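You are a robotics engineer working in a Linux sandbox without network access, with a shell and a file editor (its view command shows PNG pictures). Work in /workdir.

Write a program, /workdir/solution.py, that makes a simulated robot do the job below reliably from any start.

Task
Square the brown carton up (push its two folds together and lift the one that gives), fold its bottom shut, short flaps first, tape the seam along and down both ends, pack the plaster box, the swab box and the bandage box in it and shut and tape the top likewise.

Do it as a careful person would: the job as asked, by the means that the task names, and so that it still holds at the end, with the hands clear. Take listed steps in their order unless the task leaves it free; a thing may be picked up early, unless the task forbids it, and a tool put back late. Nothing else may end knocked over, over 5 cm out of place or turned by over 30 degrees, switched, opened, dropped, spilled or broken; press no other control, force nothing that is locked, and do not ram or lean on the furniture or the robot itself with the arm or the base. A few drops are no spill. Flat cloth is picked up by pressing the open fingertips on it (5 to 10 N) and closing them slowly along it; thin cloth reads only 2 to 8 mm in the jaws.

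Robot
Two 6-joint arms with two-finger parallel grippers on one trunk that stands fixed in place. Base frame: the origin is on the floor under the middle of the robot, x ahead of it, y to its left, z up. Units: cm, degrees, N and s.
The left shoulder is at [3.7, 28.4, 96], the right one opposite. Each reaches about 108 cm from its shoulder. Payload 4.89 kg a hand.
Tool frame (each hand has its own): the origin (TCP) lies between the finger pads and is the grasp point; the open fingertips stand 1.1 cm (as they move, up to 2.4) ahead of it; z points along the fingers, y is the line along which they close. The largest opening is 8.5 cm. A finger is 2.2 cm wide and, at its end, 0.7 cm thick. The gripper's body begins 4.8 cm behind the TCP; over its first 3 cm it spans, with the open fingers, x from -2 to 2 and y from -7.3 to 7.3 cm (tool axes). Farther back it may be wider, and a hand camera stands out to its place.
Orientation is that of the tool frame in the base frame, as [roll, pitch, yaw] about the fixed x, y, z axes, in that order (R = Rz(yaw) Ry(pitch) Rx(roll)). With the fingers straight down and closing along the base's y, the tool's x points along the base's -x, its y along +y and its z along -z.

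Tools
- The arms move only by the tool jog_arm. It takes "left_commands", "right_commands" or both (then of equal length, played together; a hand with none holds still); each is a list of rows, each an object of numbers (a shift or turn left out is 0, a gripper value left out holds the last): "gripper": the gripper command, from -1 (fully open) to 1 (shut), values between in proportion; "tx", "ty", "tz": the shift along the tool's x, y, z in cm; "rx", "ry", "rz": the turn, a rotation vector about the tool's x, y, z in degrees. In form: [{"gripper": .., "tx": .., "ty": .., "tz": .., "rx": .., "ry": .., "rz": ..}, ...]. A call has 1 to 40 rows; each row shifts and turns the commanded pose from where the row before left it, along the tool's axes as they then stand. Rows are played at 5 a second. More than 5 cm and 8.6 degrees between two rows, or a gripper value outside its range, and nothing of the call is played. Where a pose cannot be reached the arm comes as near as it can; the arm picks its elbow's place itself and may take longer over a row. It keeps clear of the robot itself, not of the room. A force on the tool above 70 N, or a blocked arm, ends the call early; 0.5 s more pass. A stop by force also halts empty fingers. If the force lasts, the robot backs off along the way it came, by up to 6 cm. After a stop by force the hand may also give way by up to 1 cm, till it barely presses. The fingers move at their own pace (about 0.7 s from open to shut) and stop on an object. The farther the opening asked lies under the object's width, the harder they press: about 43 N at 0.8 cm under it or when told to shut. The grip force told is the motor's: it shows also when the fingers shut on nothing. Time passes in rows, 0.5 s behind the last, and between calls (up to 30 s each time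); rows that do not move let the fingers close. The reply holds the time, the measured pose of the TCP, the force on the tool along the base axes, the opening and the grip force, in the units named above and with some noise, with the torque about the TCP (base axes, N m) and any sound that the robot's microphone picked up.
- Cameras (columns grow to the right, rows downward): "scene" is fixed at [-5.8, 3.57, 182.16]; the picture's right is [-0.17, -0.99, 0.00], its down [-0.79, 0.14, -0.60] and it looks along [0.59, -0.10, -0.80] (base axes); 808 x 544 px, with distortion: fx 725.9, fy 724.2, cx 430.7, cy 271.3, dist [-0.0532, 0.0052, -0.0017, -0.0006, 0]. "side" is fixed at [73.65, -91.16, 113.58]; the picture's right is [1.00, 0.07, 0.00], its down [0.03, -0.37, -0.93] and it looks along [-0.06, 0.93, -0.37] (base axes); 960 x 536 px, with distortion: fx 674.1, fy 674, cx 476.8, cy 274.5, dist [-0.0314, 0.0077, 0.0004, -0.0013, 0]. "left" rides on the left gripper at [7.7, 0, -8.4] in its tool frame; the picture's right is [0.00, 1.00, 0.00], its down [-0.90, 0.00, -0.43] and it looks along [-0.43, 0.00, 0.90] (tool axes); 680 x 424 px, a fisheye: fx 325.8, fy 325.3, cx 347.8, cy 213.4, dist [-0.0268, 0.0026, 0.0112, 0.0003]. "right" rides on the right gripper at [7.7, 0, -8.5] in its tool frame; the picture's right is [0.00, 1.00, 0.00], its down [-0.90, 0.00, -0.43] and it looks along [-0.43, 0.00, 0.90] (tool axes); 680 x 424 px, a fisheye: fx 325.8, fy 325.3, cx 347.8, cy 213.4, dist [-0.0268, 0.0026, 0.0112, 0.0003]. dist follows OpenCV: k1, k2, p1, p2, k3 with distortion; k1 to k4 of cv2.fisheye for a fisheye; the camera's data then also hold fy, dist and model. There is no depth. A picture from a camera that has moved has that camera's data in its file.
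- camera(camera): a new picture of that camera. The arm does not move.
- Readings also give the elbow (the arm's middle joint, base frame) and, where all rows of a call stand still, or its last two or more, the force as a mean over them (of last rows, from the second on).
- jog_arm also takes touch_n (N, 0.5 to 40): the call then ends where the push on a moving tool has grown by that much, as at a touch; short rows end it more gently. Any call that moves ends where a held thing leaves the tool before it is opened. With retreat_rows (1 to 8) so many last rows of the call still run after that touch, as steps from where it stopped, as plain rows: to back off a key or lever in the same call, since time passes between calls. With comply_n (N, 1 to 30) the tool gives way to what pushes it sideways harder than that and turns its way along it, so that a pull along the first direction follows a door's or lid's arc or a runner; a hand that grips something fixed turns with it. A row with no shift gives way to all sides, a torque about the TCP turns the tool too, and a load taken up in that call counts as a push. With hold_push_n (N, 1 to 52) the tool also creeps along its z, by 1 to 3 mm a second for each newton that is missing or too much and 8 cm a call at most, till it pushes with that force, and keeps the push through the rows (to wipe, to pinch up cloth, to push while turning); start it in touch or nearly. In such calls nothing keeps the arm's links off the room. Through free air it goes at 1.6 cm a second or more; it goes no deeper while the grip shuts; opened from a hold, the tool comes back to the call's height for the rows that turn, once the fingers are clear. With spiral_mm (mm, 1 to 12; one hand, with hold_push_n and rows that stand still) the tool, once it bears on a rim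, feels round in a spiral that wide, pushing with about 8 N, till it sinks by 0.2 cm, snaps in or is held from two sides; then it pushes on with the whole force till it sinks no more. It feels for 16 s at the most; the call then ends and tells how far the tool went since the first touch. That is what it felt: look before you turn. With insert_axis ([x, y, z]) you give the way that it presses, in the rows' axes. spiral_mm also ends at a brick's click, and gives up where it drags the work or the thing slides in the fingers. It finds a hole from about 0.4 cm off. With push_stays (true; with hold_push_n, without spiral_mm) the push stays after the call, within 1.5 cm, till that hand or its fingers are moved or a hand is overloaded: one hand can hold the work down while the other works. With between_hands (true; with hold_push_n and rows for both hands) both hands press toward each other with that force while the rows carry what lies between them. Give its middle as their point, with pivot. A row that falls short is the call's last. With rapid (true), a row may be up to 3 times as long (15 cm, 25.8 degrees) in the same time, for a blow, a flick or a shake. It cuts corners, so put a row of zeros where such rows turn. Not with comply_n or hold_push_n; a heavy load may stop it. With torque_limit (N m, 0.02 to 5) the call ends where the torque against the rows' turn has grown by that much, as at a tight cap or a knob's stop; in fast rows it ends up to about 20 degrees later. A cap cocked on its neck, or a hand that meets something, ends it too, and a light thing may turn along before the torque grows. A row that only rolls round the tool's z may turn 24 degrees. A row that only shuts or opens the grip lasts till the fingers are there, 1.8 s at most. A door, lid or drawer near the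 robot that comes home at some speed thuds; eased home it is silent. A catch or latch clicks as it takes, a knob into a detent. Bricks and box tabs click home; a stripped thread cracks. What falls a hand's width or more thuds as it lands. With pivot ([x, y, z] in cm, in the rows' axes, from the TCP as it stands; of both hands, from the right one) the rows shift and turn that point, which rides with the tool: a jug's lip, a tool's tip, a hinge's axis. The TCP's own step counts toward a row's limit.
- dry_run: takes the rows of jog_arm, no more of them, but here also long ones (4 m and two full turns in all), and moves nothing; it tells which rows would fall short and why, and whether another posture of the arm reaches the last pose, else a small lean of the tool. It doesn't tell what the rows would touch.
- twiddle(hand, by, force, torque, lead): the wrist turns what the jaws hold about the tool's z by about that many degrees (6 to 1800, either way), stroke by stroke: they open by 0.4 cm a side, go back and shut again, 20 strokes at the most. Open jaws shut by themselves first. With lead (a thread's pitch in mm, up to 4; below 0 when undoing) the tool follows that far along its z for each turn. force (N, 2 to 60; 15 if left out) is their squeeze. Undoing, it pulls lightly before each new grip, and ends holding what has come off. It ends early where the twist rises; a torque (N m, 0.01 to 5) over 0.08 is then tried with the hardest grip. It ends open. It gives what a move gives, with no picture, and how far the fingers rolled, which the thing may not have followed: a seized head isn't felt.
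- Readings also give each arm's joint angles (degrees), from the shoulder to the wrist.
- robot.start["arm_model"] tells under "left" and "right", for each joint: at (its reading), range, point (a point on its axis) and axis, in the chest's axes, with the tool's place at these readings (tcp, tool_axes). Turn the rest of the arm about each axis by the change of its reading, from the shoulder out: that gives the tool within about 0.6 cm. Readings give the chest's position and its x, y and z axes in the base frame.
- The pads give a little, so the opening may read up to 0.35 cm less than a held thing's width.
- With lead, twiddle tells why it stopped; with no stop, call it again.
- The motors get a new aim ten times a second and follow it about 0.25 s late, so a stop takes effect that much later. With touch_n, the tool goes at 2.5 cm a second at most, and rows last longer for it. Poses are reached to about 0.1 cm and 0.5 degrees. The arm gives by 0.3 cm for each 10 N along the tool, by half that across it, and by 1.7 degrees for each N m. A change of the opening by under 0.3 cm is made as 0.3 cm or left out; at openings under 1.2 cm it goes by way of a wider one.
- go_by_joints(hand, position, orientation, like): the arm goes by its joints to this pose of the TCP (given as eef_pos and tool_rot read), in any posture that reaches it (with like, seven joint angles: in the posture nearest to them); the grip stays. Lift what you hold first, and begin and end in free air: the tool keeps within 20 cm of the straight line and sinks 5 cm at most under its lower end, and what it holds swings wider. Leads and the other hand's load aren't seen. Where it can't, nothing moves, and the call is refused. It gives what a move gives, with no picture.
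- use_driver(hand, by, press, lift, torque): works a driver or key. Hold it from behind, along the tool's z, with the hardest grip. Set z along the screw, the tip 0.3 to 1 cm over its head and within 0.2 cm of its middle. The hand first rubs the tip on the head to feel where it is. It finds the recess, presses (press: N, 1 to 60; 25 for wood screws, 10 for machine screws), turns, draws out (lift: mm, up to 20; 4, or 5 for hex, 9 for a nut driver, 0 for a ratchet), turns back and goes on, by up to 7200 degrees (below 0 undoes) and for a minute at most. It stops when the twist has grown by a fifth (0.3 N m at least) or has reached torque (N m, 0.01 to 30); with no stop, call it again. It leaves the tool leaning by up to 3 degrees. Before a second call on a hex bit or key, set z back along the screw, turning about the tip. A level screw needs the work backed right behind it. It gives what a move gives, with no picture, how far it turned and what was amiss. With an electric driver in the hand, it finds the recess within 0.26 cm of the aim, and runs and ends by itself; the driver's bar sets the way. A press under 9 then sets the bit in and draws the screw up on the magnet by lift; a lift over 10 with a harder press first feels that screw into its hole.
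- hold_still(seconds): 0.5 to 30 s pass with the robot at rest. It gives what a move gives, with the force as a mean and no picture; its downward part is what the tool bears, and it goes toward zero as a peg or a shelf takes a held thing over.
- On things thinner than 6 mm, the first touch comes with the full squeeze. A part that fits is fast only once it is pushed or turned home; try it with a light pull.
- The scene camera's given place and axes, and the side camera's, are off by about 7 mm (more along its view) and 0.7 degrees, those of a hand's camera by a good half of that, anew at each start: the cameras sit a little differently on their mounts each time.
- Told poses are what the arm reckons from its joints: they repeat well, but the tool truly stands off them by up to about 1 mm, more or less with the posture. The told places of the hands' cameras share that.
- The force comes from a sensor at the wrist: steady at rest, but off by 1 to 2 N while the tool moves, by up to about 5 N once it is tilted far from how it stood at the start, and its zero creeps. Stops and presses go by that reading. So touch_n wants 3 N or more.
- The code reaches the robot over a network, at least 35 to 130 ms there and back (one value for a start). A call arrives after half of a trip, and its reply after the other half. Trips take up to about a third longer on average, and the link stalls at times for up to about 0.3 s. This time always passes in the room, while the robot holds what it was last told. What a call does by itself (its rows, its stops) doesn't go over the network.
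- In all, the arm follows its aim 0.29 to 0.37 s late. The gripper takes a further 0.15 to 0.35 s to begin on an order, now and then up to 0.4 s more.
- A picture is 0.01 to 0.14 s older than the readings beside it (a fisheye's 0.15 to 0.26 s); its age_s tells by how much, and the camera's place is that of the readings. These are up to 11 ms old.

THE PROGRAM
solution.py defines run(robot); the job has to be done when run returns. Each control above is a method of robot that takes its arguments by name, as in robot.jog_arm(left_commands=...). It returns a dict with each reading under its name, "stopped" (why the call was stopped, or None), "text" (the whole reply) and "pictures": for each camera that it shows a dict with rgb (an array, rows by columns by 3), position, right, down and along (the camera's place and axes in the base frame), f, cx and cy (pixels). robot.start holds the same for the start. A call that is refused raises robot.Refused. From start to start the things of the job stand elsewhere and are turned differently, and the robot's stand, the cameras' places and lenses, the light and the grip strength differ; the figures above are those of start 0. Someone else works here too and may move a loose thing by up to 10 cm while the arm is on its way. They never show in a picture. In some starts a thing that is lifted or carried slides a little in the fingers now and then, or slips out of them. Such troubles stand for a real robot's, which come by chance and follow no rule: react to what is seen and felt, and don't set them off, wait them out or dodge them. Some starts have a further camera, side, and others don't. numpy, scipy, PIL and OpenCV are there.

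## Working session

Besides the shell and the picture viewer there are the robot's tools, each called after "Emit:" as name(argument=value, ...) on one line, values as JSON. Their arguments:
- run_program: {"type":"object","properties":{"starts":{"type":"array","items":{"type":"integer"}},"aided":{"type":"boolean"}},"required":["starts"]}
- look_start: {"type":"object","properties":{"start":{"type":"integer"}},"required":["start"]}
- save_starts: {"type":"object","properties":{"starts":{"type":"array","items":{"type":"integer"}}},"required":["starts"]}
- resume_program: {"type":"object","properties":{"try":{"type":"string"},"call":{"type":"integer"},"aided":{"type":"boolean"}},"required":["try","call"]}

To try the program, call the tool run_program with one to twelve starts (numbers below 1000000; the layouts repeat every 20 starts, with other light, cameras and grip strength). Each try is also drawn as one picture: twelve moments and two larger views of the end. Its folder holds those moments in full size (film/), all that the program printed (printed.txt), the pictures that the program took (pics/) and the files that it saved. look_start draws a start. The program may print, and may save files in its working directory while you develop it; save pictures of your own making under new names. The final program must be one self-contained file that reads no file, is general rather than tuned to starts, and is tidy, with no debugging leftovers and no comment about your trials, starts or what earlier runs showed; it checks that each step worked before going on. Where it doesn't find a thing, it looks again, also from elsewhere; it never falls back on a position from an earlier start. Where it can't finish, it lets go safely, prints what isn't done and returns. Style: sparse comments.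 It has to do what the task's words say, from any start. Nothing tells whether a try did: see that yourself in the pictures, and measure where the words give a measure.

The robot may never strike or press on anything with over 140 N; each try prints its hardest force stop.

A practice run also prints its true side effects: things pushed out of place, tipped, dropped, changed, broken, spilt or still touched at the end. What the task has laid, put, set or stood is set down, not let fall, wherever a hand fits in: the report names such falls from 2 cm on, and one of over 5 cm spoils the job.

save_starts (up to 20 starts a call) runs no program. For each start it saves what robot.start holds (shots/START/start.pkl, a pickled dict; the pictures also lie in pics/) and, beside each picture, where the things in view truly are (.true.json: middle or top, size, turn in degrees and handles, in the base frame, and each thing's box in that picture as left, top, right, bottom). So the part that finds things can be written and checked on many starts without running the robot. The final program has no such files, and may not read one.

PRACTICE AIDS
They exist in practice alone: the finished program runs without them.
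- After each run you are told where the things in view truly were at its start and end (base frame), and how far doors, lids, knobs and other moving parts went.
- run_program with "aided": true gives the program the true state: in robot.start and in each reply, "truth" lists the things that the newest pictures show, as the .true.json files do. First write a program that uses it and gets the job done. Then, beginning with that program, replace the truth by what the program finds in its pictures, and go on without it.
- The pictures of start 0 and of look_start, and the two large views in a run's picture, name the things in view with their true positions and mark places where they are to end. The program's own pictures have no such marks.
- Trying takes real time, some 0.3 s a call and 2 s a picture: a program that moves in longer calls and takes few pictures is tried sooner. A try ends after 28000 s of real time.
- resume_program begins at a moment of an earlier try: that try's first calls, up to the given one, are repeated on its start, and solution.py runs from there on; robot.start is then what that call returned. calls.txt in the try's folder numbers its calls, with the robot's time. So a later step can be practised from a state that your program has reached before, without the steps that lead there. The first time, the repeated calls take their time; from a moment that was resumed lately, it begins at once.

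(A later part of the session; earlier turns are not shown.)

```bash
cd /workdir; python3 dev/wrap.py; python3 final.py; grep -nE "note\(|probe\(|report\(|record\(|sys\.|heard" solution.py; wc solution.py; awk 'length>120' solution.py | wc -l; python3 -m pyflakes solution.py 2>&1 | head; rm -rf good065; cp -r src good065; cp solution.py good065/solution_final.py; sed -n '/def packing/,$p' solution.py
```

```text
1875 lines; longest 120
 1874 12334 94916 solution.py
0
python3.13: No module named pyflakes
    def packing(self, name, slot, I, size, right=None):
        """The left hand's path from over a small box at I to a slot, lengthwise, with the camera inside the flaps."""
        C = self.mouth
        goal = C @ shift(slot, 0, BOARD - DEEP)
        bulk = np.array([(9.8, 0, -8.5), (9.8, 0, -12), (-5.6, 0, -8.5),
                         (-5.6, 0, -12.5), (-3.8, 0, -16), (3.8, 0, -16)])

        def grasp(side, lean, offset):
            return press(leaning(lean), side * X, fingertips(size[1]), np.array([offset, 0, 1.2]), Z)

        def fits(how):
            points = apply(inv(C) @ goal @ grasp(*how), bulk)
            return np.abs(points[points[:, 2] < FLAP + 1, 0]).max(initial=0) < LONG / 2 - 0.9

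        def path(how, flip):
            source, T = I @ spin(Z, flip) @ grasp(*how), goal @ grasp(*how)
            over = up(DEEP + FLAP + 2.5, T)
            return [up(7, source), source, up(over[2, 3] - source[2, 3], source), over, up(9, T), T]

        s = -np.sign(slot)
        hows = list(filter(fits, itertools.product((s, -s), (0, -10, 10, -20, 20), (0, 1.2 * s, 2.4 * s))))
        carton = [block(self.places['carton'] @ shift(0, 0, z), size, slice(2))
                  for z, size in ((8.7, STANCES['open'][0]), (14, (22, 20.5, 7)))]
        return self.plan('pack the ' + name, {'left': (path, hows, (0, 180))}, [name, 'carton'], carton, right)['left']

    def finger_room(self, name, I, size):
        """How much room the fingers have to spare on both sides of a small box at I."""
        points = [(x, s * (size[1] / 2 + 1.4), 2) for x in np.linspace(-3, 3, 7) for s in (-1, 1)]
        return clearance(apply(I, points)[None], 0.6, self.others(name) + self.fixed[-1:])[0]

    def make_room(self, name, size):
        """Draws a small box away from its neighbours, by the shortest free way."""
        I = self.places[name]
        corners = list(itertools.product(np.linspace(-1, 1, 7) * size[0] / 2, (-size[1] / 2, size[1] / 2), (2,)))

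        def worth(by):
            room = clearance(np.array([apply(shift(t * by) @ I, corners) for t in np.linspace(0, 1, 6)]), 0,
                             self.others(name) + self.fixed[-1:])
            brink = apply(inv(self.table) @ shift(by) @ I, corners)[:, 1].min() + self.edge - 1
            return (min(self.finger_room(name, shift(by) @ I, size), brink, 1.5)
                    + 2 * min(room.min() - min(room[0], 0.3), 0) - norm(by) / 10)

        def path(side, lean):
            T = I @ press(leaning(lean), side * X, fingertips(2), size[2] * Z, Z)
            return [up(6, T), up(1.5, T), up(-1, T), shift(by) @ T]

        by = max((r * (I @ spin(Z, a))[:3, 0] for r in (2, 4, 6, 8, 10) for a in range(0, 360, 30)), key=worth)
        over, near, under, end = self.plan('move the ' + name, {'left': (path, (1, -1), (0, 15, -15))}, [name])['left']
        self.travel({'left': over}, gap=2)
        self.drag('left', name, near, under, [end], 6)

    def pack(self, name):
        """Sets a small box into the carton, at one end or else at the other."""
        arms, slot = self.arms, SLOTS[name]
        for attempt in range(8):
            poses, size = self.reach(name, 'left', partial(self.packing, name, slot))
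            if attempt % 2 == 0 and self.finger_room(name, self.places[name], size) < 0:
                self.attempt(self.make_room, name, size)
                continue
            arms.grip(size[1] + 1.8, 'left')
            if not arms.move({'left': poses[1]}, step=0.5, rest=1, touch_n=8):
                arms.take(size[1] - 0.9, 'left')
                if abs(arms.gap('left') - size[1]) < 0.55:
                    self.pick_up('left', name)
                    if not arms.move({'left': poses[2]}) and self.carry('left', poses[3]):
                        arms.move({'left': up(-0.8, poses[5])}, step=0.4, touch_n=3.5)
                        height = (arms.pose('left') - poses[5])[2, 3]
                        if self.holds('left') and height + size[2] > DEEP - 2 * BOARD:
                            slot = -slot
                            arms.move({'left': poses[3]})
                            self.put_back('left')
                            continue
                self.let_go('left', 1)
            self.lift(poses[3][2, 3] - arms.pose('left')[2, 3], 'left')
            self.travel({'left': poses[3]}, gap=8.5)
            views = [self.view(h) for h in HANDS]
            if not self.recognise(views, 'splayed'):
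                views = self.see('splayed')
            if self.packed(name, views[0]):
                self.loose.pop(name, None)
                return
        raise Failed('cannot get the ' + name + ' into the carton')

    def packed(self, name, view):
        found = [(area, apply(inv(self.mouth), middle))
                 for area, middle, _ in patches(view, name, self.mouth[2, 3] - 5)]
        return any(area > 8 and abs(u) < LONG / 2 and abs(v) < SHORT / 2 for area, (u, v, _) in found)

    # ------------------------------------------------------------ the whole

    def steps(self):
        return [('square the carton', [self.survey, self.square]),
                ('shut and tape its bottom',
                 [self.choose_place, partial(self.turn, 'standing'), partial(self.seal, 'capped')]),
                ('turn it over', [partial(self.turn, 'lying'), partial(self.turn, 'open'), self.open_out]),
                *[('pack the ' + name, [partial(self.pack, name)]) for name in BOXES],
                ('shut and tape its top', [partial(self.see, 'splayed'), partial(self.seal, 'shut')])]

    def give_up(self):
        """Sets down what is still held, and takes the hands clear."""
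        for hand in list(self.held):
            self.attempt(self.put_back, hand)
            if hand in self.held and self.arms.move({hand: self.level(self.arms.aim[hand])}, step=0.5, touch_n=5):
                self.let_go(hand, 3.3)
        self.lift(8, *HANDS)


def run(robot):
    job = Job(robot)
    steps = job.steps()
    for k, (_, parts) in enumerate(steps):
        try:
            for part in parts:
                part()
        except (Failed, robot.Refused) as trouble:
            print(f'Stopped: {trouble}. Not done: ' + ', '.join(name for name, _ in steps[k:]) + '.')
            return job.give_up()
    print('The carton is packed, and taped at both ends.')
```

Emit:
run_program(starts=[401,403,404,405,407,409,411,412,413,414,415,419])

```text
start 401: the program ran to its end; ended at 622 s after 228 calls; force stops 0; side effects: none; picture: runs/065_start401/film.png
truly, at the start (base frame, cm): brown carton middle [52.7, -5.6, 72.2], turned -51.0 degrees; plaster box middle [29.4, 8.2, 73.6], turned 31.0 degrees; brown carton inside top [49.4, -8.2, 79.8], turned -51.0 degrees; swab box middle [42.2, 13.5, 73.9], turned 50.0 degrees; bandage box middle [49.4, 22.9, 73.8], turned 48.0 degrees; brown carton back bottom flap middle [55.3, -22.7, 73.1], turned to 0.0 degrees (shut 90.0, open 0.0); brown carton back wall middle [62.0, -17.3, 73.1], turned to 178.0 degrees (shut 90.0, open 0.0); brown carton right bottom flap middle [57.8, -25.2, 72.4], turned to -0.0 degrees (shut 90.0, open 0.0); brown carton front bottom flap middle [45.9, -11.0, 72.2], turned to 0.0 degrees (shut 90.0, open 0.0); brown carton right wall middle [64.2, -20.1, 72.4], turned to 2.0 degrees (shut 90.0, open 0.0); brown carton left bottom flap middle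 [44.1, -8.0, 72.8], turned to 0.0 degrees (shut 90.0, open 0.0); brown carton left wall middle [50.5, -2.8, 72.8], turned to 2.0 degrees (shut 90.0, open 0.0); brown carton back top flap middle [68.8, -11.9, 73.1], turned to 0.0 degrees (shut 90.0, open 0.0); brown carton right top flap middle [70.7, -14.9, 72.4], turned to -0.0 degrees (shut 90.0, open 0.0); brown carton left top flap middle [57.0, 2.3, 72.8], turned to 0.0 degrees (shut 90.0, open 0.0); brown carton front top flap middle [59.4, -0.2, 72.2], turned to 0.0 degrees (shut 90.0, open 0.0)
truly, at the end (base frame, cm): brown carton middle [63.0, -11.3, 77.0], turned -45.0 degrees; plaster box middle [61.0, -20.5, 74.3], turned -45.0 degrees; brown carton inside top [57.6, -16.8, 72.8], turned -45.0 degrees; swab box middle [53.8, -13.1, 74.6], turned 136.0 degrees; bandage box middle [60.9, -19.9, 77.7], turned -44.0 degrees; brown carton left top flap middle [52.2, -11.6, 81.4], turned to 90.0 degrees (shut 90.0, open 0.0); brown carton right top flap middle [62.8, -21.8, 81.4], turned to 90.0 degrees (shut 90.0, open 0.0); brown carton left wall middle [49.5, -8.8, 77.0], turned to 91.2 degrees (shut 90.0, open 0.0); brown carton right wall middle [65.4, -24.5, 77.0], turned to 91.2 degrees (shut 90.0, open 0.0); brown carton back top flap middle [54.6, -19.3, 81.8], turned to 90.1 degrees (shut 90.0, open 0.0); brown carton front top flap middle [60.3, -14.1, 81.8], turned to 90.3 degrees (shut 90.0, open 0.0); brown carton left bottom flap middle [52.2, -11.6, 72.5], turned to 89.7 degrees (shut 90.0, open 0.0); brown carton right bottom flap middle [62.8, -21.8, 72.5], turned to 89.7 degrees (shut 90.0, open 0.0); brown carton back wall middle [52.0, -22.0, 77.0], turned to 88.8 degrees (shut 90.0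, open 0.0); brown carton back bottom flap middle [54.6, -19.3, 72.2], turned to 90.0 degrees (shut 90.0, open 0.0); brown carton front bottom flap middle [60.3, -14.1, 72.2], turned to 90.0 degrees (shut 90.0, open 0.0)
truly, parts that move: brown carton back bottom flap turns from 90 (shut) to 0 (open) degrees: 0 at the start, -1.5 to 90.3 on the way, 90 at the end; brown carton back wall turns from 90 (shut) to 0 (open) degrees: 178 at the start, 45.4 to 178 on the way, 88.8 at the end; brown carton right bottom flap turns from 90 (shut) to 0 (open) degrees: -0 at the start, -0 to 97.8 on the way, 89.7 at the end; brown carton front bottom flap turns from 90 (shut) to 0 (open) degrees: 0 at the start, -1.4 to 90.4 on the way, 90 at the end; brown carton right wall turns from 90 (shut) to 0 (open) degrees: 2 at the start, 2 to 134.6 on the way, 91.2 at the end; brown carton left bottom flap turns from 90 (shut) to 0 (open) degrees: 0 at the start, 0 to 100.4 on the way, 89.7 at the end; brown carton left wall turns from 90 (shut) to 0 (open) degrees: 2 at the start, 2 to 134.6 on the way, 91.2 at the end; brown carton back top flap turns from 90 (shut) to 0 (open) degrees: 0 at the start, -33.7 to 90.6 on the way, 90.1 at the end
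The carton is packed, and taped at both ends.

start 403: the program ran to its end; ended at 298 s after 109 calls; force stops 0; side effects: none; picture: runs/065_start403/film.png
truly, at the start (base frame, cm): brown carton middle [40.9, -14.1, 72.2], turned -99.0 degrees; plaster box middle [31.5, 13.5, 73.6], turned -103.0 degrees; brown carton inside top [36.8, -13.4, 79.8], turned -99.0 degrees; swab box middle [41.6, 7.4, 73.9], turned -87.0 degrees; bandage box middle [52.6, 12.3, 73.8], turned 164.0 degrees; carton leaflet middle [64.5, -23.2, 85.3], turned -90.0 degrees; brown carton back top flap middle [47.1, -30.2, 73.1], turned to 0.0 degrees (shut 90.0, open 0.0); brown carton right top flap middle [46.2, -33.6, 72.4], turned to -0.0 degrees (shut 90.0, open 0.0); brown carton front top flap middle [49.5, -15.4, 72.2], turned to 0.0 degrees (shut 90.0, open 0.0); brown carton left top flap middle [49.6, -11.9, 72.8], turned to 0.0 degrees (shut 90.0, open 0.0); brown carton back wall middle [38.6, -28.9, 73.1], turned to 178.0 degrees (shut 90.0, open 0.0); brown carton right wall middle [38.1, -32.4, 72.4], turned to 2.0 degrees (shut 90.0, open 0.0); red tape gun middle [50.3, -56.7, 74.9], turned -9.0 degrees; brown carton left wall middle [41.5, -10.6, 72.8], turned to 2.0 degrees (shut 90.0, open 0.0); brown carton back bottom flap middle [30.1, -27.6, 73.1], turned to 0.0 degrees (shut 90.0, open 0.0); brown carton right bottom flap middle [29.9, -31.1, 72.4], turned to -0.0 degrees (shut 90.0, open 0.0)
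truly, at the end (base frame, cm): brown carton middle [35.0, -21.6, 84.4], turned -44.0 degrees; plaster box middle [31.5, 13.5, 73.6], turned -103.0 degrees; brown carton inside top [40.3, -16.0, 88.6], turned -44.0 degrees; swab box middle [41.6, 7.4, 73.9], turned -87.0 degrees; bandage box middle [52.6, 12.3, 73.8], turned 164.0 degrees; brown carton back bottom flap middle [42.8, -13.0, 89.2], turned to 90.3 degrees (shut 90.0, open 0.0); brown carton left bottom flap middle [34.9, -10.8, 88.8], turned to 90.0 degrees (shut 90.0, open 0.0); red tape gun middle [51.8, -50.2, 74.9], turned -34.0 degrees; brown carton front bottom flap middle [37.6, -18.8, 89.2], turned to 90.2 degrees (shut 90.0, open 0.0); brown carton right bottom flap middle [45.5, -21.1, 88.8], turned to 90.0 degrees (shut 90.0, open 0.0); brown carton back wall middle [45.4, -10.3, 84.4], turned to 89.0 degrees (shut 90.0, open 0.0); brown carton left wall middle [32.1, -8.2, 84.4], turned to 91.0 degrees (shut 90.0, open 0.0); brown carton right wall middle [48.3, -23.6, 84.4], turned to 91.0 degrees (shut 90.0, open 0.0); brown carton right top flap middle [48.3, -23.7, 76.2], turned to -0.0 degrees (shut 90.0, open 0.0); brown carton back top flap middle [45.3, -10.4, 75.8], turned to 1.9 degrees (shut 90.0, open 0.0); brown carton left top flap middle [32.1, -8.2, 76.2], turned to 0.0 degrees (shut 90.0, open 0.0)
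truly, parts that move: brown carton back top flap turns from 90 (shut) to 0 (open) degrees: 0 at the start, 0 to 2.9 on the way, 1.9 at the end; brown carton right top flap turns from 90 (shut) to 0 (open) degrees: -0 at the start, -0 to -0 on the way, -0 at the end; brown carton front top flap turns from 90 (shut) to 0 (open) degrees: 0 at the start, 0 to 2.5 on the way, 0.4 at the end; brown carton left top flap turns from 90 (shut) to 0 (open) degrees: 0 at the start, 0 to 0 on the way, 0 at the end; brown carton back wall turns from 90 (shut) to 0 (open) degrees: 178 at the start, 45.7 to 178 on the way, 89 at the end; brown carton right wall turns from 90 (shut) to 0 (open) degrees: 2 at the start, 2 to 134.3 on the way, 91 at the end; brown carton left wall turns from 90 (shut) to 0 (open) degrees: 2 at the start, 2 to 134.3 on the way, 91 at the end; brown carton back bottom flap turns from 90 (shut) to 0 (open) degrees: 0 at the start, -1.8 to 90.3 on the way, 90.3 at the end
Stopped: out of reach. Not done: shut and tape its bottom, turn it over, pack the plaster box, pack the swab box, pack the bandage box, shut and tape its top.

start 404: the program ran to its end; ended at 486 s after 175 calls; force stops 0; side effects: none; picture: runs/065_start404/film.png
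truly, at the start (base frame, cm): brown carton middle [65.0, -18.4, 72.2], turned -51.0 degrees; plaster box middle [39.7, 4.4, 73.6], turned 57.0 degrees; brown carton inside top [61.7, -21.0, 79.8], turned -51.0 degrees; swab box middle [49.3, 2.2, 73.9], turned -134.0 degrees; bandage box middle [59.0, 12.6, 73.8], turned 91.0 degrees; brown carton back bottom flap middle [67.7, -35.5, 73.1], turned to 0.0 degrees (shut 90.0, open 0.0); brown carton right bottom flap middle [70.3, -37.9, 72.4], turned to -0.0 degrees (shut 90.0, open 0.0); brown carton back wall middle [74.4, -30.0, 73.1], turned to 178.0 degrees (shut 90.0, open 0.0); brown carton right wall middle [76.7, -32.7, 72.4], turned to 2.0 degrees (shut 90.0, open 0.0); brown carton front bottom flap middle [58.3, -23.8, 72.2], turned to 0.0 degrees (shut 90.0, open 0.0); brown carton left bottom flap middle [56.4, -20.9, 72.8], turned to 0.0 degrees (shut 90.0, open 0.0); brown carton right top flap middle [83.0, -27.5, 72.4], turned to -0.0 degrees (shut 90.0, open 0.0); brown carton back top flap middle [81.1, -24.5, 73.1], turned to 0.0 degrees (shut 90.0, open 0.0); brown carton left wall middle [62.7, -15.7, 72.8], turned to 2.0 degrees (shut 90.0, open 0.0); red tape gun middle [93.3, -40.4, 74.9], turned 50.0 degrees; carton leaflet middle [86.9, -3.2, 85.3], turned -45.0 degrees
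truly, at the end (base frame, cm): brown carton middle [64.5, -11.5, 77.0], turned -50.0 degrees; plaster box middle [62.0, -20.8, 74.3], turned -49.0 degrees; brown carton inside top [58.6, -16.4, 72.8], turned -50.0 degrees; swab box middle [55.2, -12.9, 74.6], turned -49.0 degrees; bandage box middle [67.0, 17.2, 73.8], turned 95.0 degrees; brown carton right top flap middle [65.9, -25.1, 85.2], turned to -0.0 degrees (shut 90.0, open 0.0); brown carton left top flap middle [51.4, -8.0, 85.2], turned to -0.0 degrees (shut 90.0, open 0.0); brown carton front top flap middle [65.3, -10.8, 85.5], turned to -15.7 degrees (shut 90.0, open 0.0); brown carton back top flap middle [52.0, -22.4, 85.4], turned to -18.0 degrees (shut 90.0, open 0.0); brown carton left wall middle [51.4, -8.0, 77.0], turned to 89.0 degrees (shut 90.0, open 0.0); brown carton right wall middle [65.9, -25.1, 77.0], turned to 89.0 degrees (shut 90.0, open 0.0); brown carton left bottom flap middle [54.0, -10.9, 72.5], turned to 89.7 degrees (shut 90.0, open 0.0); brown carton back wall middle [52.9, -21.6, 77.0], turned to 91.0 degrees (shut 90.0, open 0.0); brown carton right bottom flap middle [63.4, -22.2, 72.5], turned to 89.7 degrees (shut 90.0, open 0.0); carton leaflet middle [86.9, -3.2, 85.3], turned -45.0 degrees; brown carton front bottom flap middle [61.6, -13.9, 72.2], turned to 90.1 degrees (shut 90.0, open 0.0)
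truly, parts that move: brown carton back bottom flap turns from 90 (shut) to 0 (open) degrees: 0 at the start, -1.5 to 90.3 on the way, 90 at the end; brown carton right bottom flap turns from 90 (shut) to 0 (open) degrees: -0 at the start, -0 to 93 on the way, 89.7 at the end; brown carton back wall turns from 90 (shut) to 0 (open) degrees: 178 at the start, 45.7 to 178 on the way, 91 at the end; brown carton right wall turns from 90 (shut) to 0 (open) degrees: 2 at the start, 2 to 134.3 on the way, 89 at the end; brown carton front bottom flap turns from 90 (shut) to 0 (open) degrees: 0 at the start, -1.4 to 90.5 on the way, 90.1 at the end; brown carton left bottom flap turns from 90 (shut) to 0 (open) degrees: 0 at the start, 0 to 100.7 on the way, 89.7 at the end; brown carton right top flap turns from 90 (shut) to 0 (open) degrees: -0 at the start, -0 to -0 on the way, -0 at the end; brown carton back top flap turns from 90 (shut) to 0 (open) degrees: 0 at the start, -40.3 to 2.8 on the way, -18 at the end
Stopped: no way for the arms to pack the bandage box. Not done: pack the bandage box, shut and tape its top.

start 405: the program ran to its end; ended at 628 s after 221 calls; force stops 0; side effects: none; picture: runs/065_start405/film.png
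truly, at the start (base frame, cm): brown carton middle [75.4, -16.9, 72.2], turned -51.0 degrees; plaster box middle [46.4, -1.4, 73.6], turned -30.0 degrees; brown carton inside top [72.2, -19.6, 79.8], turned -51.0 degrees; swab box middle [61.1, 2.8, 73.9], turned 30.0 degrees; bandage box middle [60.0, 15.3, 73.8], turned 141.0 degrees; brown carton left bottom flap middle [66.8, -19.4, 72.8], turned to 0.0 degrees (shut 90.0, open 0.0); brown carton front bottom flap middle [68.8, -22.4, 72.2], turned to 0.0 degrees (shut 90.0, open 0.0); brown carton back bottom flap middle [78.3, -34.0, 73.1], turned to 0.0 degrees (shut 90.0, open 0.0); brown carton left wall middle [73.2, -14.2, 72.8], turned to 2.0 degrees (shut 90.0, open 0.0); brown carton right bottom flap middle [80.8, -36.4, 72.4], turned to -0.0 degrees (shut 90.0, open 0.0); brown carton back wall middle [85.0, -28.5, 73.1], turned to 178.0 degrees (shut 90.0, open 0.0); brown carton right wall middle [87.2, -31.2, 72.4], turned to 2.0 degrees (shut 90.0, open 0.0); brown carton left top flap middle [79.6, -9.0, 72.8], turned to 0.0 degrees (shut 90.0, open 0.0); brown carton front top flap middle [82.1, -11.4, 72.2], turned to 0.0 degrees (shut 90.0, open 0.0)
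truly, at the end (base frame, cm): brown carton middle [72.8, -13.1, 77.0], turned -40.0 degrees; plaster box middle [71.6, -22.1, 74.3], turned -39.0 degrees; brown carton inside top [67.9, -19.0, 72.8], turned -40.0 degrees; swab box middle [64.0, -16.0, 74.6], turned 141.0 degrees; bandage box middle [71.4, -21.8, 77.7], turned 141.0 degrees; brown carton left top flap middle [62.2, -14.3, 81.4], turned to 90.0 degrees (shut 90.0, open 0.0); brown carton left wall middle [59.2, -11.9, 77.0], turned to 90.5 degrees (shut 90.0, open 0.0); brown carton right top flap middle [73.6, -23.7, 81.4], turned to 90.0 degrees (shut 90.0, open 0.0); brown carton front top flap middle [70.4, -16.1, 81.8], turned to 90.3 degrees (shut 90.0, open 0.0); brown carton back top flap middle [65.4, -21.9, 81.8], turned to 90.1 degrees (shut 90.0, open 0.0); brown carton right wall middle [76.5, -26.1, 77.0], turned to 90.5 degrees (shut 90.0, open 0.0); brown carton left bottom flap middle [62.2, -14.3, 72.5], turned to 89.7 degrees (shut 90.0, open 0.0); brown carton back wall middle [62.9, -24.9, 77.0], turned to 89.5 degrees (shut 90.0, open 0.0); brown carton right bottom flap middle [73.6, -23.7, 72.5], turned to 89.7 degrees (shut 90.0, open 0.0); brown carton front bottom flap middle [70.4, -16.1, 72.2], turned to 90.0 degrees (shut 90.0, open 0.0); brown carton back bottom flap middle [65.4, -21.9, 72.2], turned to 90.0 degrees (shut 90.0, open 0.0)
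truly, parts that move: brown carton left bottom flap turns from 90 (shut) to 0 (open) degrees: 0 at the start, 0 to 98.8 on the way, 89.7 at the end; brown carton front bottom flap turns from 90 (shut) to 0 (open) degrees: 0 at the start, 0 to 90.6 on the way, 90 at the end; brown carton back bottom flap turns from 90 (shut) to 0 (open) degrees: 0 at the start, 0 to 90.3 on the way, 90 at the end; brown carton left wall turns from 90 (shut) to 0 (open) degrees: 2 at the start, 2 to 134.6 on the way, 90.5 at the end; brown carton right bottom flap turns from 90 (shut) to 0 (open) degrees: -0 at the start, -0 to 98.2 on the way, 89.7 at the end; brown carton back wall turns from 90 (shut) to 0 (open) degrees: 178 at the start, 45.4 to 178 on the way, 89.5 at the end; brown carton right wall turns from 90 (shut) to 0 (open) degrees: 2 at the start, 2 to 134.6 on the way, 90.5 at the end; brown carton left top flap turns from 90 (shut) to 0 (open) degrees: 0 at the start, 0 to 95.6 on the way, 90 at the end
The carton is packed, and taped at both ends.

start 407: the program ran to its end; ended at 631 s after 226 calls; force stops 0; side effects: none; picture: runs/065_start407/film.png
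truly, at the start (base frame, cm): brown carton middle [66.7, -10.3, 72.2], turned -44.0 degrees; plaster box middle [40.4, 3.3, 73.6], turned -78.0 degrees; brown carton inside top [63.7, -13.3, 79.8], turned -44.0 degrees; swab box middle [48.6, 12.0, 73.9], turned 65.0 degrees; bandage box middle [56.7, 18.6, 73.8], turned 137.0 degrees; brown carton left bottom flap middle [58.4, -13.7, 72.8], turned to 0.0 degrees (shut 90.0, open 0.0); brown carton front bottom flap middle [60.7, -16.4, 72.2], turned to 0.0 degrees (shut 90.0, open 0.0); brown carton left wall middle [64.2, -7.8, 72.8], turned to 2.0 degrees (shut 90.0, open 0.0); brown carton back bottom flap middle [71.4, -26.9, 73.1], turned to 0.0 degrees (shut 90.0, open 0.0); brown carton right bottom flap middle [74.1, -29.1, 72.4], turned to -0.0 degrees (shut 90.0, open 0.0); brown carton back wall middle [77.4, -20.7, 73.1], turned to 178.0 degrees (shut 90.0, open 0.0); brown carton left top flap middle [70.0, -1.9, 72.8], turned to 0.0 degrees (shut 90.0, open 0.0); brown carton front top flap middle [72.7, -4.1, 72.2], turned to 0.0 degrees (shut 90.0, open 0.0); brown carton right wall middle [79.9, -23.2, 72.4], turned to 2.0 degrees (shut 90.0, open 0.0); brown carton back top flap middle [83.4, -14.6, 73.1], turned to 0.0 degrees (shut 90.0, open 0.0); call unit cover middle [52.8, 12.2, 53.2], turned -45.0 degrees
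truly, at the end (base frame, cm): brown carton middle [65.7, -4.2, 77.0], turned -41.0 degrees; plaster box middle [65.1, -13.2, 74.3], turned -41.0 degrees; brown carton inside top [60.7, -10.0, 72.8], turned -41.0 degrees; swab box middle [56.9, -6.6, 74.6], turned -40.0 degrees; bandage box middle [64.5, -13.1, 77.7], turned 139.0 degrees; brown carton left top flap middle [55.0, -5.2, 81.4], turned to 90.0 degrees (shut 90.0, open 0.0); brown carton right top flap middle [66.2, -14.8, 81.4], turned to 90.0 degrees (shut 90.0, open 0.0); brown carton left wall middle [52.1, -2.7, 77.0], turned to 90.2 degrees (shut 90.0, open 0.0); brown carton right wall middle [69.1, -17.3, 77.0], turned to 90.2 degrees (shut 90.0, open 0.0); brown carton back top flap middle [58.1, -12.9, 81.8], turned to 90.1 degrees (shut 90.0, open 0.0); brown carton front top flap middle [63.2, -7.1, 81.8], turned to 90.3 degrees (shut 90.0, open 0.0); brown carton left bottom flap middle [55.0, -5.2, 72.5], turned to 89.7 degrees (shut 90.0, open 0.0); brown carton right bottom flap middle [66.2, -14.8, 72.5], turned to 89.7 degrees (shut 90.0, open 0.0); red tape gun middle [94.5, -34.6, 74.9], turned 52.0 degrees; brown carton back wall middle [55.6, -15.8, 77.0], turned to 89.8 degrees (shut 90.0, open 0.0); brown carton back bottom flap middle [58.1, -12.9, 72.2], turned to 90.0 degrees (shut 90.0, open 0.0)
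truly, parts that move: brown carton left bottom flap turns from 90 (shut) to 0 (open) degrees: 0 at the start, 0 to 99.5 on the way, 89.7 at the end; brown carton front bottom flap turns from 90 (shut) to 0 (open) degrees: 0 at the start, -1.4 to 90.7 on the way, 90 at the end; brown carton left wall turns from 90 (shut) to 0 (open) degrees: 2 at the start, 2 to 134.7 on the way, 90.2 at the end; brown carton back bottom flap turns from 90 (shut) to 0 (open) degrees: 0 at the start, -3.9 to 90.3 on the way, 90 at the end; brown carton right bottom flap turns from 90 (shut) to 0 (open) degrees: -0 at the start, -0 to 97.2 on the way, 89.7 at the end; brown carton back wall turns from 90 (shut) to 0 (open) degrees: 178 at the start, 45.3 to 178 on the way, 89.8 at the end; brown carton left top flap turns from 90 (shut) to 0 (open) degrees: 0 at the start, 0 to 97 on the way, 90 at the end; brown carton front top flap turns from 90 (shut) to 0 (open) degrees: 0 at the start, -39.7 to 90.3 on the way, 90.3 at the end
The carton is packed, and taped at both ends.

start 409: the program ran to its end; ended at 671 s after 238 calls; force stops 0; side effects: none; picture: runs/065_start409/film.png
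truly, at the start (base frame, cm): brown carton middle [75.0, -13.7, 72.2], turned -35.0 degrees; plaster box middle [48.2, 4.8, 73.6], turned -97.0 degrees; brown carton inside top [72.6, -17.2, 79.8], turned -35.0 degrees; swab box middle [58.9, 9.9, 73.9], turned -44.0 degrees; bandage box middle [69.1, 14.5, 73.8], turned -7.0 degrees; brown carton front bottom flap middle [70.0, -20.8, 72.2], turned to 0.0 degrees (shut 90.0, open 0.0); brown carton left bottom flap middle [67.4, -18.4, 72.8], turned to 0.0 degrees (shut 90.0, open 0.0); brown carton back bottom flap middle [82.3, -29.4, 73.1], turned to 0.0 degrees (shut 90.0, open 0.0); brown carton right bottom flap middle [85.4, -31.1, 72.4], turned to -0.0 degrees (shut 90.0, open 0.0); brown carton left wall middle [72.1, -11.7, 72.8], turned to 2.0 degrees (shut 90.0, open 0.0); brown carton back wall middle [87.2, -22.3, 73.1], turned to 178.0 degrees (shut 90.0, open 0.0); brown carton right wall middle [90.1, -24.4, 72.4], turned to 2.0 degrees (shut 90.0, open 0.0); brown carton left top flap middle [76.9, -5.0, 72.8], turned to 0.0 degrees (shut 90.0, open 0.0); brown carton front top flap middle [80.0, -6.7, 72.2], turned to 0.0 degrees (shut 90.0, open 0.0); brown carton back top flap middle [92.2, -15.3, 73.1], turned to 0.0 degrees (shut 90.0, open 0.0); brown carton right top flap middle [94.9, -17.6, 72.4], turned to -0.0 degrees (shut 90.0, open 0.0)
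truly, at the end (base frame, cm): brown carton middle [78.4, -9.0, 77.0], turned -44.0 degrees; plaster box middle [76.5, -17.7, 74.3], turned 136.0 degrees; brown carton inside top [73.0, -14.5, 72.8], turned -44.0 degrees; swab box middle [69.5, -11.1, 74.6], turned -44.0 degrees; bandage box middle [76.1, -17.4, 77.7], turned -44.0 degrees; brown carton left top flap middle [67.6, -9.3, 81.4], turned to 90.0 degrees (shut 90.0, open 0.0); brown carton right top flap middle [78.3, -19.4, 81.4], turned to 90.0 degrees (shut 90.0, open 0.0); brown carton left wall middle [64.9, -6.6, 77.0], turned to 91.2 degrees (shut 90.0, open 0.0); brown carton right wall middle [81.0, -22.2, 77.0], turned to 91.2 degrees (shut 90.0, open 0.0); brown carton back top flap middle [70.1, -17.1, 81.8], turned to 90.1 degrees (shut 90.0, open 0.0); brown carton front top flap middle [75.7, -11.7, 81.8], turned to 90.3 degrees (shut 90.0, open 0.0); brown carton left bottom flap middle [67.6, -9.3, 72.5], turned to 89.7 degrees (shut 90.0, open 0.0); brown carton back wall middle [67.5, -19.8, 77.0], turned to 88.8 degrees (shut 90.0, open 0.0); brown carton right bottom flap middle [78.3, -19.4, 72.5], turned to 89.7 degrees (shut 90.0, open 0.0); brown carton back bottom flap middle [70.1, -17.1, 72.2], turned to 90.0 degrees (shut 90.0, open 0.0); brown carton front bottom flap middle [75.7, -11.7, 72.2], turned to 90.0 degrees (shut 90.0, open 0.0)
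truly, parts that move: brown carton front bottom flap turns from 90 (shut) to 0 (open) degrees: 0 at the start, 0 to 90.5 on the way, 90 at the end; brown carton left bottom flap turns from 90 (shut) to 0 (open) degrees: 0 at the start, 0 to 100.5 on the way, 89.7 at the end; brown carton back bottom flap turns from 90 (shut) to 0 (open) degrees: 0 at the start, 0 to 90.3 on the way, 90 at the end; brown carton right bottom flap turns from 90 (shut) to 0 (open) degrees: -0 at the start, -0 to 98.8 on the way, 89.7 at the end; brown carton left wall turns from 90 (shut) to 0 (open) degrees: 2 at the start, 2 to 134.6 on the way, 91.2 at the end; brown carton back wall turns from 90 (shut) to 0 (open) degrees: 178 at the start, 45.4 to 178 on the way, 88.8 at the end; brown carton right wall turns from 90 (shut) to 0 (open) degrees: 2 at the start, 2 to 134.6 on the way, 91.2 at the end; brown carton left top flap turns from 90 (shut) to 0 (open) degrees: 0 at the start, 0 to 97.4 on the way, 90 at the end
The carton is packed, and taped at both ends.

start 411: the program ran to its end; ended at 613 s after 221 calls; force stops 0; side effects: none; picture: runs/065_start411/film.png
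truly, at the start (base frame, cm): brown carton middle [68.1, -10.5, 72.2], turned -45.0 degrees; plaster box middle [41.5, 4.3, 73.6], turned 129.0 degrees; brown carton inside top [65.1, -13.5, 79.8], turned -45.0 degrees; swab box middle [45.9, 14.4, 73.9], turned -44.0 degrees; bandage box middle [60.9, 18.6, 73.8], turned -77.0 degrees; brown carton back bottom flap middle [72.6, -27.2, 73.1], turned to 0.0 degrees (shut 90.0, open 0.0); brown carton front bottom flap middle [62.0, -16.6, 72.2], turned to 0.0 degrees (shut 90.0, open 0.0); brown carton left bottom flap middle [59.8, -13.8, 72.8], turned to 0.0 degrees (shut 90.0, open 0.0); brown carton right bottom flap middle [75.3, -29.4, 72.4], turned to -0.0 degrees (shut 90.0, open 0.0); brown carton back wall middle [78.7, -21.1, 73.1], turned to 178.0 degrees (shut 90.0, open 0.0); brown carton left wall middle [65.6, -8.0, 72.8], turned to 2.0 degrees (shut 90.0, open 0.0); brown carton right wall middle [81.2, -23.6, 72.4], turned to 2.0 degrees (shut 90.0, open 0.0); carton leaflet middle [86.5, 3.0, 85.3], turned -43.0 degrees; brown carton left top flap middle [71.5, -2.2, 72.8], turned to 0.0 degrees (shut 90.0, open 0.0); brown carton back top flap middle [84.8, -15.0, 73.1], turned to 0.0 degrees (shut 90.0, open 0.0); brown carton front top flap middle [74.2, -4.4, 72.2], turned to 0.0 degrees (shut 90.0, open 0.0)
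truly, at the end (base frame, cm): brown carton middle [64.2, -5.0, 77.0], turned -39.0 degrees; plaster box middle [63.7, -13.9, 74.3], turned 141.0 degrees; brown carton inside top [59.3, -10.9, 72.8], turned -39.0 degrees; swab box middle [55.8, -7.7, 74.6], turned -38.0 degrees; bandage box middle [63.1, -13.5, 77.7], turned 141.0 degrees; brown carton left top flap middle [53.9, -6.4, 81.4], turned to 90.0 degrees (shut 90.0, open 0.0); brown carton right top flap middle [65.2, -15.9, 81.4], turned to 90.0 degrees (shut 90.0, open 0.0); brown carton left wall middle [50.9, -4.1, 77.0], turned to 87.7 degrees (shut 90.0, open 0.0); brown carton right wall middle [68.2, -18.2, 77.0], turned to 87.7 degrees (shut 90.0, open 0.0); brown carton back top flap middle [57.3, -14.3, 81.8], turned to 90.1 degrees (shut 90.0, open 0.0); brown carton front top flap middle [61.8, -7.9, 81.8], turned to 90.3 degrees (shut 90.0, open 0.0); brown carton left bottom flap middle [53.9, -6.4, 72.5], turned to 89.7 degrees (shut 90.0, open 0.0); brown carton right bottom flap middle [65.2, -15.9, 72.5], turned to 89.7 degrees (shut 90.0, open 0.0); brown carton back wall middle [54.9, -17.2, 77.0], turned to 92.3 degrees (shut 90.0, open 0.0); brown carton front bottom flap middle [61.8, -7.9, 72.2], turned to 90.0 degrees (shut 90.0, open 0.0); brown carton back bottom flap middle [57.3, -14.3, 72.2], turned to 90.0 degrees (shut 90.0, open 0.0)
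truly, parts that move: brown carton back bottom flap turns from 90 (shut) to 0 (open) degrees: 0 at the start, -2.5 to 90.3 on the way, 90 at the end; brown carton front bottom flap turns from 90 (shut) to 0 (open) degrees: 0 at the start, -1.4 to 90.8 on the way, 90 at the end; brown carton left bottom flap turns from 90 (shut) to 0 (open) degrees: 0 at the start, 0 to 99.7 on the way, 89.7 at the end; brown carton right bottom flap turns from 90 (shut) to 0 (open) degrees: -0 at the start, -0 to 97.1 on the way, 89.7 at the end; brown carton back wall turns from 90 (shut) to 0 (open) degrees: 178 at the start, 45.8 to 178 on the way, 92.3 at the end; brown carton left wall turns from 90 (shut) to 0 (open) degrees: 2 at the start, 2 to 134.2 on the way, 87.7 at the end; brown carton right wall turns from 90 (shut) to 0 (open) degrees: 2 at the start, 2 to 134.2 on the way, 87.7 at the end; brown carton left top flap turns from 90 (shut) to 0 (open) degrees: 0 at the start, 0 to 97 on the way, 90 at the end
The carton is packed, and taped at both ends.

start 412: the program ran to its end; ended at 623 s after 228 calls; force stops 0; side effects: none; picture: runs/065_start412/film.png
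truly, at the start (base frame, cm): brown carton middle [73.0, -10.3, 72.2], turned -40.0 degrees; plaster box middle [48.7, 4.9, 73.6], turned 133.0 degrees; brown carton inside top [70.3, -13.6, 79.8], turned -40.0 degrees; swab box middle [52.8, 15.5, 73.9], turned 160.0 degrees; bandage box middle [61.1, 23.9, 73.8], turned -98.0 degrees; brown carton left bottom flap middle [65.1, -14.4, 72.8], turned to 0.0 degrees (shut 90.0, open 0.0); brown carton front bottom flap middle [67.5, -17.0, 72.2], turned to 0.0 degrees (shut 90.0, open 0.0); brown carton left wall middle [70.4, -8.1, 72.8], turned to 2.0 degrees (shut 90.0, open 0.0); brown carton back bottom flap middle [79.0, -26.6, 73.1], turned to 0.0 degrees (shut 90.0, open 0.0); carton leaflet middle [94.0, 4.2, 85.3], turned -45.0 degrees; brown carton right bottom flap middle [81.9, -28.6, 72.4], turned to -0.0 degrees (shut 90.0, open 0.0); brown carton back wall middle [84.5, -20.0, 73.1], turned to 178.0 degrees (shut 90.0, open 0.0); brown carton left top flap middle [75.7, -1.8, 72.8], turned to 0.0 degrees (shut 90.0, open 0.0); brown carton front top flap middle [78.6, -3.7, 72.2], turned to 0.0 degrees (shut 90.0, open 0.0); brown carton right wall middle [87.2, -22.3, 72.4], turned to 2.0 degrees (shut 90.0, open 0.0)
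truly, at the end (base frame, cm): brown carton middle [73.9, -5.7, 77.0], turned -43.0 degrees; plaster box middle [72.4, -14.7, 74.3], turned 138.0 degrees; brown carton inside top [68.7, -11.4, 72.8], turned -43.0 degrees; swab box middle [64.9, -8.2, 74.6], turned -43.0 degrees; bandage box middle [71.9, -14.1, 77.7], turned 138.0 degrees; brown carton left top flap middle [63.5, -6.4, 81.4], turned to 90.0 degrees (shut 90.0, open 0.0); brown carton right top flap middle [74.2, -16.6, 81.4], turned to 90.0 degrees (shut 90.0, open 0.0); brown carton left wall middle [60.6, -3.9, 77.0], turned to 88.7 degrees (shut 90.0, open 0.0); brown carton right wall middle [77.0, -19.1, 77.0], turned to 88.7 degrees (shut 90.0, open 0.0); brown carton back top flap middle [66.3, -14.4, 81.8], turned to 90.1 degrees (shut 90.0, open 0.0); brown carton front top flap middle [71.3, -8.5, 81.8], turned to 90.3 degrees (shut 90.0, open 0.0); brown carton left bottom flap middle [63.5, -6.4, 72.5], turned to 89.7 degrees (shut 90.0, open 0.0); brown carton back wall middle [63.7, -17.2, 77.0], turned to 91.3 degrees (shut 90.0, open 0.0); brown carton right bottom flap middle [74.2, -16.6, 72.5], turned to 89.7 degrees (shut 90.0, open 0.0); brown carton back bottom flap middle [66.3, -14.4, 72.2], turned to 90.0 degrees (shut 90.0, open 0.0); brown carton front bottom flap middle [71.3, -8.5, 72.2], turned to 90.0 degrees (shut 90.0, open 0.0)
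truly, parts that move: brown carton left bottom flap turns from 90 (shut) to 0 (open) degrees: 0 at the start, 0 to 100.6 on the way, 89.7 at the end; brown carton front bottom flap turns from 90 (shut) to 0 (open) degrees: 0 at the start, -1.5 to 90.5 on the way, 90 at the end; brown carton left wall turns from 90 (shut) to 0 (open) degrees: 2 at the start, 2 to 134.7 on the way, 88.7 at the end; brown carton back bottom flap turns from 90 (shut) to 0 (open) degrees: 0 at the start, -2.7 to 90.3 on the way, 90 at the end; brown carton right bottom flap turns from 90 (shut) to 0 (open) degrees: -0 at the start, -0 to 92.9 on the way, 89.7 at the end; brown carton back wall turns from 90 (shut) to 0 (open) degrees: 178 at the start, 45.3 to 178 on the way, 91.3 at the end; brown carton left top flap turns from 90 (shut) to 0 (open) degrees: 0 at the start, 0 to 97.6 on the way, 90 at the end; brown carton front top flap turns from 90 (shut) to 0 (open) degrees: 0 at the start, -36.9 to 90.3 on the way, 90.3 at the end
The carton is packed, and taped at both ends.

start 413: the program ran to its end; ended at 640 s after 243 calls; force stops 0; side effects: none; picture: runs/065_start413/film.png
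truly, at the start (base frame, cm): brown carton middle [65.0, -7.1, 72.2], turned -45.0 degrees; plaster box middle [42.1, 6.0, 73.6], turned -45.0 degrees; brown carton inside top [62.0, -10.1, 79.8], turned -45.0 degrees; swab box middle [48.8, 12.7, 73.9], turned -45.0 degrees; bandage box middle [58.8, 17.6, 73.8], turned 11.0 degrees; brown carton back bottom flap middle [69.5, -23.8, 73.1], turned to 0.0 degrees (shut 90.0, open 0.0); brown carton front bottom flap middle [58.9, -13.2, 72.2], turned to 0.0 degrees (shut 90.0, open 0.0); brown carton left bottom flap middle [56.7, -10.5, 72.8], turned to 0.0 degrees (shut 90.0, open 0.0); brown carton right bottom flap middle [72.3, -26.0, 72.4], turned to -0.0 degrees (shut 90.0, open 0.0); brown carton left top flap middle [68.4, 1.2, 72.8], turned to 0.0 degrees (shut 90.0, open 0.0); brown carton back wall middle [75.6, -17.7, 73.1], turned to 178.0 degrees (shut 90.0, open 0.0); brown carton left wall middle [62.5, -4.6, 72.8], turned to 2.0 degrees (shut 90.0, open 0.0); brown carton right wall middle [78.1, -20.2, 72.4], turned to 2.0 degrees (shut 90.0, open 0.0); brown carton front top flap middle [71.1, -1.0, 72.2], turned to 0.0 degrees (shut 90.0, open 0.0); brown carton back top flap middle [81.7, -11.6, 73.1], turned to 0.0 degrees (shut 90.0, open 0.0)
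truly, at the end (base frame, cm): brown carton middle [66.4, -6.5, 77.0], turned -44.0 degrees; plaster box middle [65.2, -15.6, 74.3], turned -44.0 degrees; brown carton inside top [61.0, -12.0, 72.8], turned -44.0 degrees; swab box middle [58.0, -8.7, 74.6], turned -44.0 degrees; bandage box middle [64.6, -15.4, 77.7], turned -44.0 degrees; brown carton left top flap middle [55.9, -6.9, 81.4], turned to 90.0 degrees (shut 90.0, open 0.0); brown carton right top flap middle [66.3, -17.2, 81.4], turned to 90.0 degrees (shut 90.0, open 0.0); brown carton left wall middle [53.1, -4.3, 77.0], turned to 89.2 degrees (shut 90.0, open 0.0); brown carton right wall middle [69.1, -19.9, 77.0], turned to 89.2 degrees (shut 90.0, open 0.0); brown carton front top flap middle [63.7, -9.2, 81.8], turned to 90.3 degrees (shut 90.0, open 0.0); brown carton back top flap middle [58.5, -14.9, 81.8], turned to 90.0 degrees (shut 90.0, open 0.0); brown carton left bottom flap middle [55.9, -6.9, 72.5], turned to 89.7 degrees (shut 90.0, open 0.0); brown carton right bottom flap middle [66.3, -17.2, 72.5], turned to 89.7 degrees (shut 90.0, open 0.0); brown carton back wall middle [55.8, -17.6, 77.0], turned to 90.8 degrees (shut 90.0, open 0.0); red tape gun middle [97.1, -32.7, 74.9], turned 45.0 degrees; brown carton front bottom flap middle [63.7, -9.2, 72.2], turned to 90.0 degrees (shut 90.0, open 0.0)
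truly, parts that move: brown carton back bottom flap turns from 90 (shut) to 0 (open) degrees: 0 at the start, -3.6 to 90.3 on the way, 90 at the end; brown carton front bottom flap turns from 90 (shut) to 0 (open) degrees: 0 at the start, -1.5 to 90.5 on the way, 90 at the end; brown carton left bottom flap turns from 90 (shut) to 0 (open) degrees: 0 at the start, 0 to 100.1 on the way, 89.7 at the end; brown carton right bottom flap turns from 90 (shut) to 0 (open) degrees: -0 at the start, -0 to 92.7 on the way, 89.7 at the end; brown carton left top flap turns from 90 (shut) to 0 (open) degrees: 0 at the start, 0 to 97.2 on the way, 90 at the end; brown carton back wall turns from 90 (shut) to 0 (open) degrees: 178 at the start, 45.2 to 178 on the way, 90.8 at the end; brown carton left wall turns from 90 (shut) to 0 (open) degrees: 2 at the start, 2 to 134.8 on the way, 89.2 at the end; brown carton right wall turns from 90 (shut) to 0 (open) degrees: 2 at the start, 2 to 134.8 on the way, 89.2 at the end
The carton is packed, and taped at both ends.

start 414: the program ran to its end; ended at 597 s after 218 calls; force stops 0; side effects: none; picture: runs/065_start414/film.png
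truly, at the start (base frame, cm): brown carton middle [69.5, -17.9, 72.2], turned -37.0 degrees; plaster box middle [42.3, 2.2, 73.6], turned -38.0 degrees; brown carton inside top [66.9, -21.3, 79.8], turned -37.0 degrees; swab box middle [54.7, 7.8, 73.9], turned 117.0 degrees; bandage box middle [65.1, 14.0, 73.8], turned 121.0 degrees; brown carton left bottom flap middle [61.7, -22.4, 72.8], turned to 0.0 degrees (shut 90.0, open 0.0); brown carton front bottom flap middle [64.3, -24.9, 72.2], turned to 0.0 degrees (shut 90.0, open 0.0); brown carton left wall middle [66.7, -15.8, 72.8], turned to 2.0 degrees (shut 90.0, open 0.0); brown carton back bottom flap middle [76.3, -33.8, 73.1], turned to 0.0 degrees (shut 90.0, open 0.0); brown carton right bottom flap middle [79.4, -35.6, 72.4], turned to -0.0 degrees (shut 90.0, open 0.0); brown carton back wall middle [81.5, -26.9, 73.1], turned to 178.0 degrees (shut 90.0, open 0.0); brown carton left top flap middle [71.6, -9.2, 72.8], turned to 0.0 degrees (shut 90.0, open 0.0); carton leaflet middle [90.5, 0.7, 85.3], turned -45.0 degrees; brown carton front top flap middle [74.6, -11.0, 72.2], turned to 0.0 degrees (shut 90.0, open 0.0); brown carton right wall middle [84.3, -29.0, 72.4], turned to 2.0 degrees (shut 90.0, open 0.0); brown carton back top flap middle [86.6, -20.0, 73.1], turned to 0.0 degrees (shut 90.0, open 0.0)
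truly, at the end (base frame, cm): brown carton middle [68.1, -7.3, 77.0], turned -44.0 degrees; plaster box middle [66.5, -16.4, 74.3], turned -43.0 degrees; brown carton inside top [62.8, -12.8, 72.8], turned -44.0 degrees; swab box middle [59.4, -9.8, 74.6], turned -44.0 degrees; bandage box middle [66.2, -16.2, 77.7], turned 137.0 degrees; brown carton left top flap middle [57.5, -7.8, 81.4], turned to 90.0 degrees (shut 90.0, open 0.0); brown carton right top flap middle [68.1, -18.0, 81.4], turned to 90.0 degrees (shut 90.0, open 0.0); brown carton left wall middle [54.7, -5.1, 77.0], turned to 89.6 degrees (shut 90.0, open 0.0); brown carton right wall middle [70.9, -20.6, 77.0], turned to 89.6 degrees (shut 90.0, open 0.0); brown carton back top flap middle [60.1, -15.7, 81.8], turned to 90.0 degrees (shut 90.0, open 0.0); brown carton front top flap middle [65.4, -10.1, 81.8], turned to 90.3 degrees (shut 90.0, open 0.0); brown carton left bottom flap middle [57.5, -7.8, 72.5], turned to 89.7 degrees (shut 90.0, open 0.0); brown carton back wall middle [57.5, -18.5, 77.0], turned to 90.4 degrees (shut 90.0, open 0.0); brown carton right bottom flap middle [68.1, -18.0, 72.5], turned to 89.7 degrees (shut 90.0, open 0.0); brown carton back bottom flap middle [60.1, -15.7, 72.2], turned to 90.0 degrees (shut 90.0, open 0.0); brown carton front bottom flap middle [65.4, -10.1, 72.2], turned to 90.0 degrees (shut 90.0, open 0.0)
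truly, parts that move: brown carton left bottom flap turns from 90 (shut) to 0 (open) degrees: 0 at the start, 0 to 100.6 on the way, 89.7 at the end; brown carton front bottom flap turns from 90 (shut) to 0 (open) degrees: 0 at the start, -1.4 to 90.5 on the way, 90 at the end; brown carton left wall turns from 90 (shut) to 0 (open) degrees: 2 at the start, 2 to 134.7 on the way, 89.6 at the end; brown carton back bottom flap turns from 90 (shut) to 0 (open) degrees: 0 at the start, -1.5 to 90.3 on the way, 90 at the end; brown carton right bottom flap turns from 90 (shut) to 0 (open) degrees: -0 at the start, -0 to 93.4 on the way, 89.7 at the end; brown carton back wall turns from 90 (shut) to 0 (open) degrees: 178 at the start, 45.3 to 178 on the way, 90.4 at the end; brown carton left top flap turns from 90 (shut) to 0 (open) degrees: 0 at the start, 0 to 97.5 on the way, 90 at the end; brown carton front top flap turns from 90 (shut) to 0 (open) degrees: 0 at the start, -36.9 to 90.3 on the way, 90.3 at the end
The carton is packed, and taped at both ends.

start 415: the program ran to its end; ended at 627 s after 220 calls; force stops 0; side effects: none; picture: runs/065_start415/film.png
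truly, at the start (base frame, cm): brown carton middle [77.5, -16.9, 72.2], turned -53.0 degrees; plaster box middle [51.9, 0.7, 73.6], turned 175.0 degrees; brown carton inside top [74.2, -19.5, 79.8], turned -53.0 degrees; swab box middle [56.8, 11.8, 73.9], turned -46.0 degrees; bandage box middle [69.6, 14.1, 73.8], turned 120.0 degrees; brown carton back bottom flap middle [79.7, -34.1, 73.1], turned to 0.0 degrees (shut 90.0, open 0.0); brown carton front bottom flap middle [70.6, -22.2, 72.2], turned to 0.0 degrees (shut 90.0, open 0.0); brown carton left bottom flap middle [68.8, -19.1, 72.8], turned to 0.0 degrees (shut 90.0, open 0.0); brown carton right bottom flap middle [82.1, -36.7, 72.4], turned to -0.0 degrees (shut 90.0, open 0.0); brown carton back wall middle [86.6, -28.9, 73.1], turned to 178.0 degrees (shut 90.0, open 0.0); brown carton left wall middle [75.4, -14.1, 72.8], turned to 2.0 degrees (shut 90.0, open 0.0); brown carton right wall middle [88.7, -31.7, 72.4], turned to 2.0 degrees (shut 90.0, open 0.0)
truly, at the end (base frame, cm): brown carton middle [76.8, -9.9, 77.0], turned -45.0 degrees; plaster box middle [75.3, -18.9, 74.3], turned 137.0 degrees; brown carton inside top [71.4, -15.3, 72.8], turned -45.0 degrees; swab box middle [68.4, -11.9, 74.6], turned -44.0 degrees; bandage box middle [74.7, -18.4, 77.7], turned 135.0 degrees; brown carton left top flap middle [66.2, -10.2, 81.4], turned to 90.0 degrees (shut 90.0, open 0.0); brown carton right top flap middle [76.7, -20.5, 81.4], turned to 90.0 degrees (shut 90.0, open 0.0); brown carton left wall middle [63.5, -7.5, 77.0], turned to 89.8 degrees (shut 90.0, open 0.0); brown carton right wall middle [79.4, -23.2, 77.0], turned to 89.8 degrees (shut 90.0, open 0.0); brown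 carton back top flap middle [68.7, -18.1, 81.8], turned to 90.1 degrees (shut 90.0, open 0.0); brown carton front top flap middle [74.1, -12.6, 81.8], turned to 90.3 degrees (shut 90.0, open 0.0); brown carton left bottom flap middle [66.2, -10.2, 72.5], turned to 89.7 degrees (shut 90.0, open 0.0); brown carton back wall middle [66.1, -20.9, 77.0], turned to 90.2 degrees (shut 90.0, open 0.0); brown carton right bottom flap middle [76.7, -20.5, 72.5], turned to 89.7 degrees (shut 90.0, open 0.0); brown carton front bottom flap middle [74.1, -12.6, 72.2], turned to 90.0 degrees (shut 90.0, open 0.0); brown carton back bottom flap middle [68.7, -18.1, 72.2], turned to 90.0 degrees (shut 90.0, open 0.0)
truly, parts that move: brown carton back bottom flap turns from 90 (shut) to 0 (open) degrees: 0 at the start, -1.5 to 90.3 on the way, 90 at the end; brown carton front bottom flap turns from 90 (shut) to 0 (open) degrees: 0 at the start, -1.5 to 90.7 on the way, 90 at the end; brown carton left bottom flap turns from 90 (shut) to 0 (open) degrees: 0 at the start, 0 to 99.4 on the way, 89.7 at the end; brown carton right bottom flap turns from 90 (shut) to 0 (open) degrees: -0 at the start, -0 to 97.6 on the way, 89.7 at the end; brown carton back wall turns from 90 (shut) to 0 (open) degrees: 178 at the start, 45.3 to 178 on the way, 90.2 at the end; brown carton left wall turns from 90 (shut) to 0 (open) degrees: 2 at the start, 2 to 134.7 on the way, 89.8 at the end; brown carton right wall turns from 90 (shut) to 0 (open) degrees: 2 at the start, 2 to 134.7 on the way, 89.8 at the end; brown carton right top flap turns from 90 (shut) to 0 (open) degrees: -0 at the start, -0 to 95.8 on the way, 90 at the end
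The carton is packed, and taped at both ends.

start 419: the program ran to its end; ended at 703 s after 253 calls; force stops 0; side effects: none; picture: runs/065_start419/film.png
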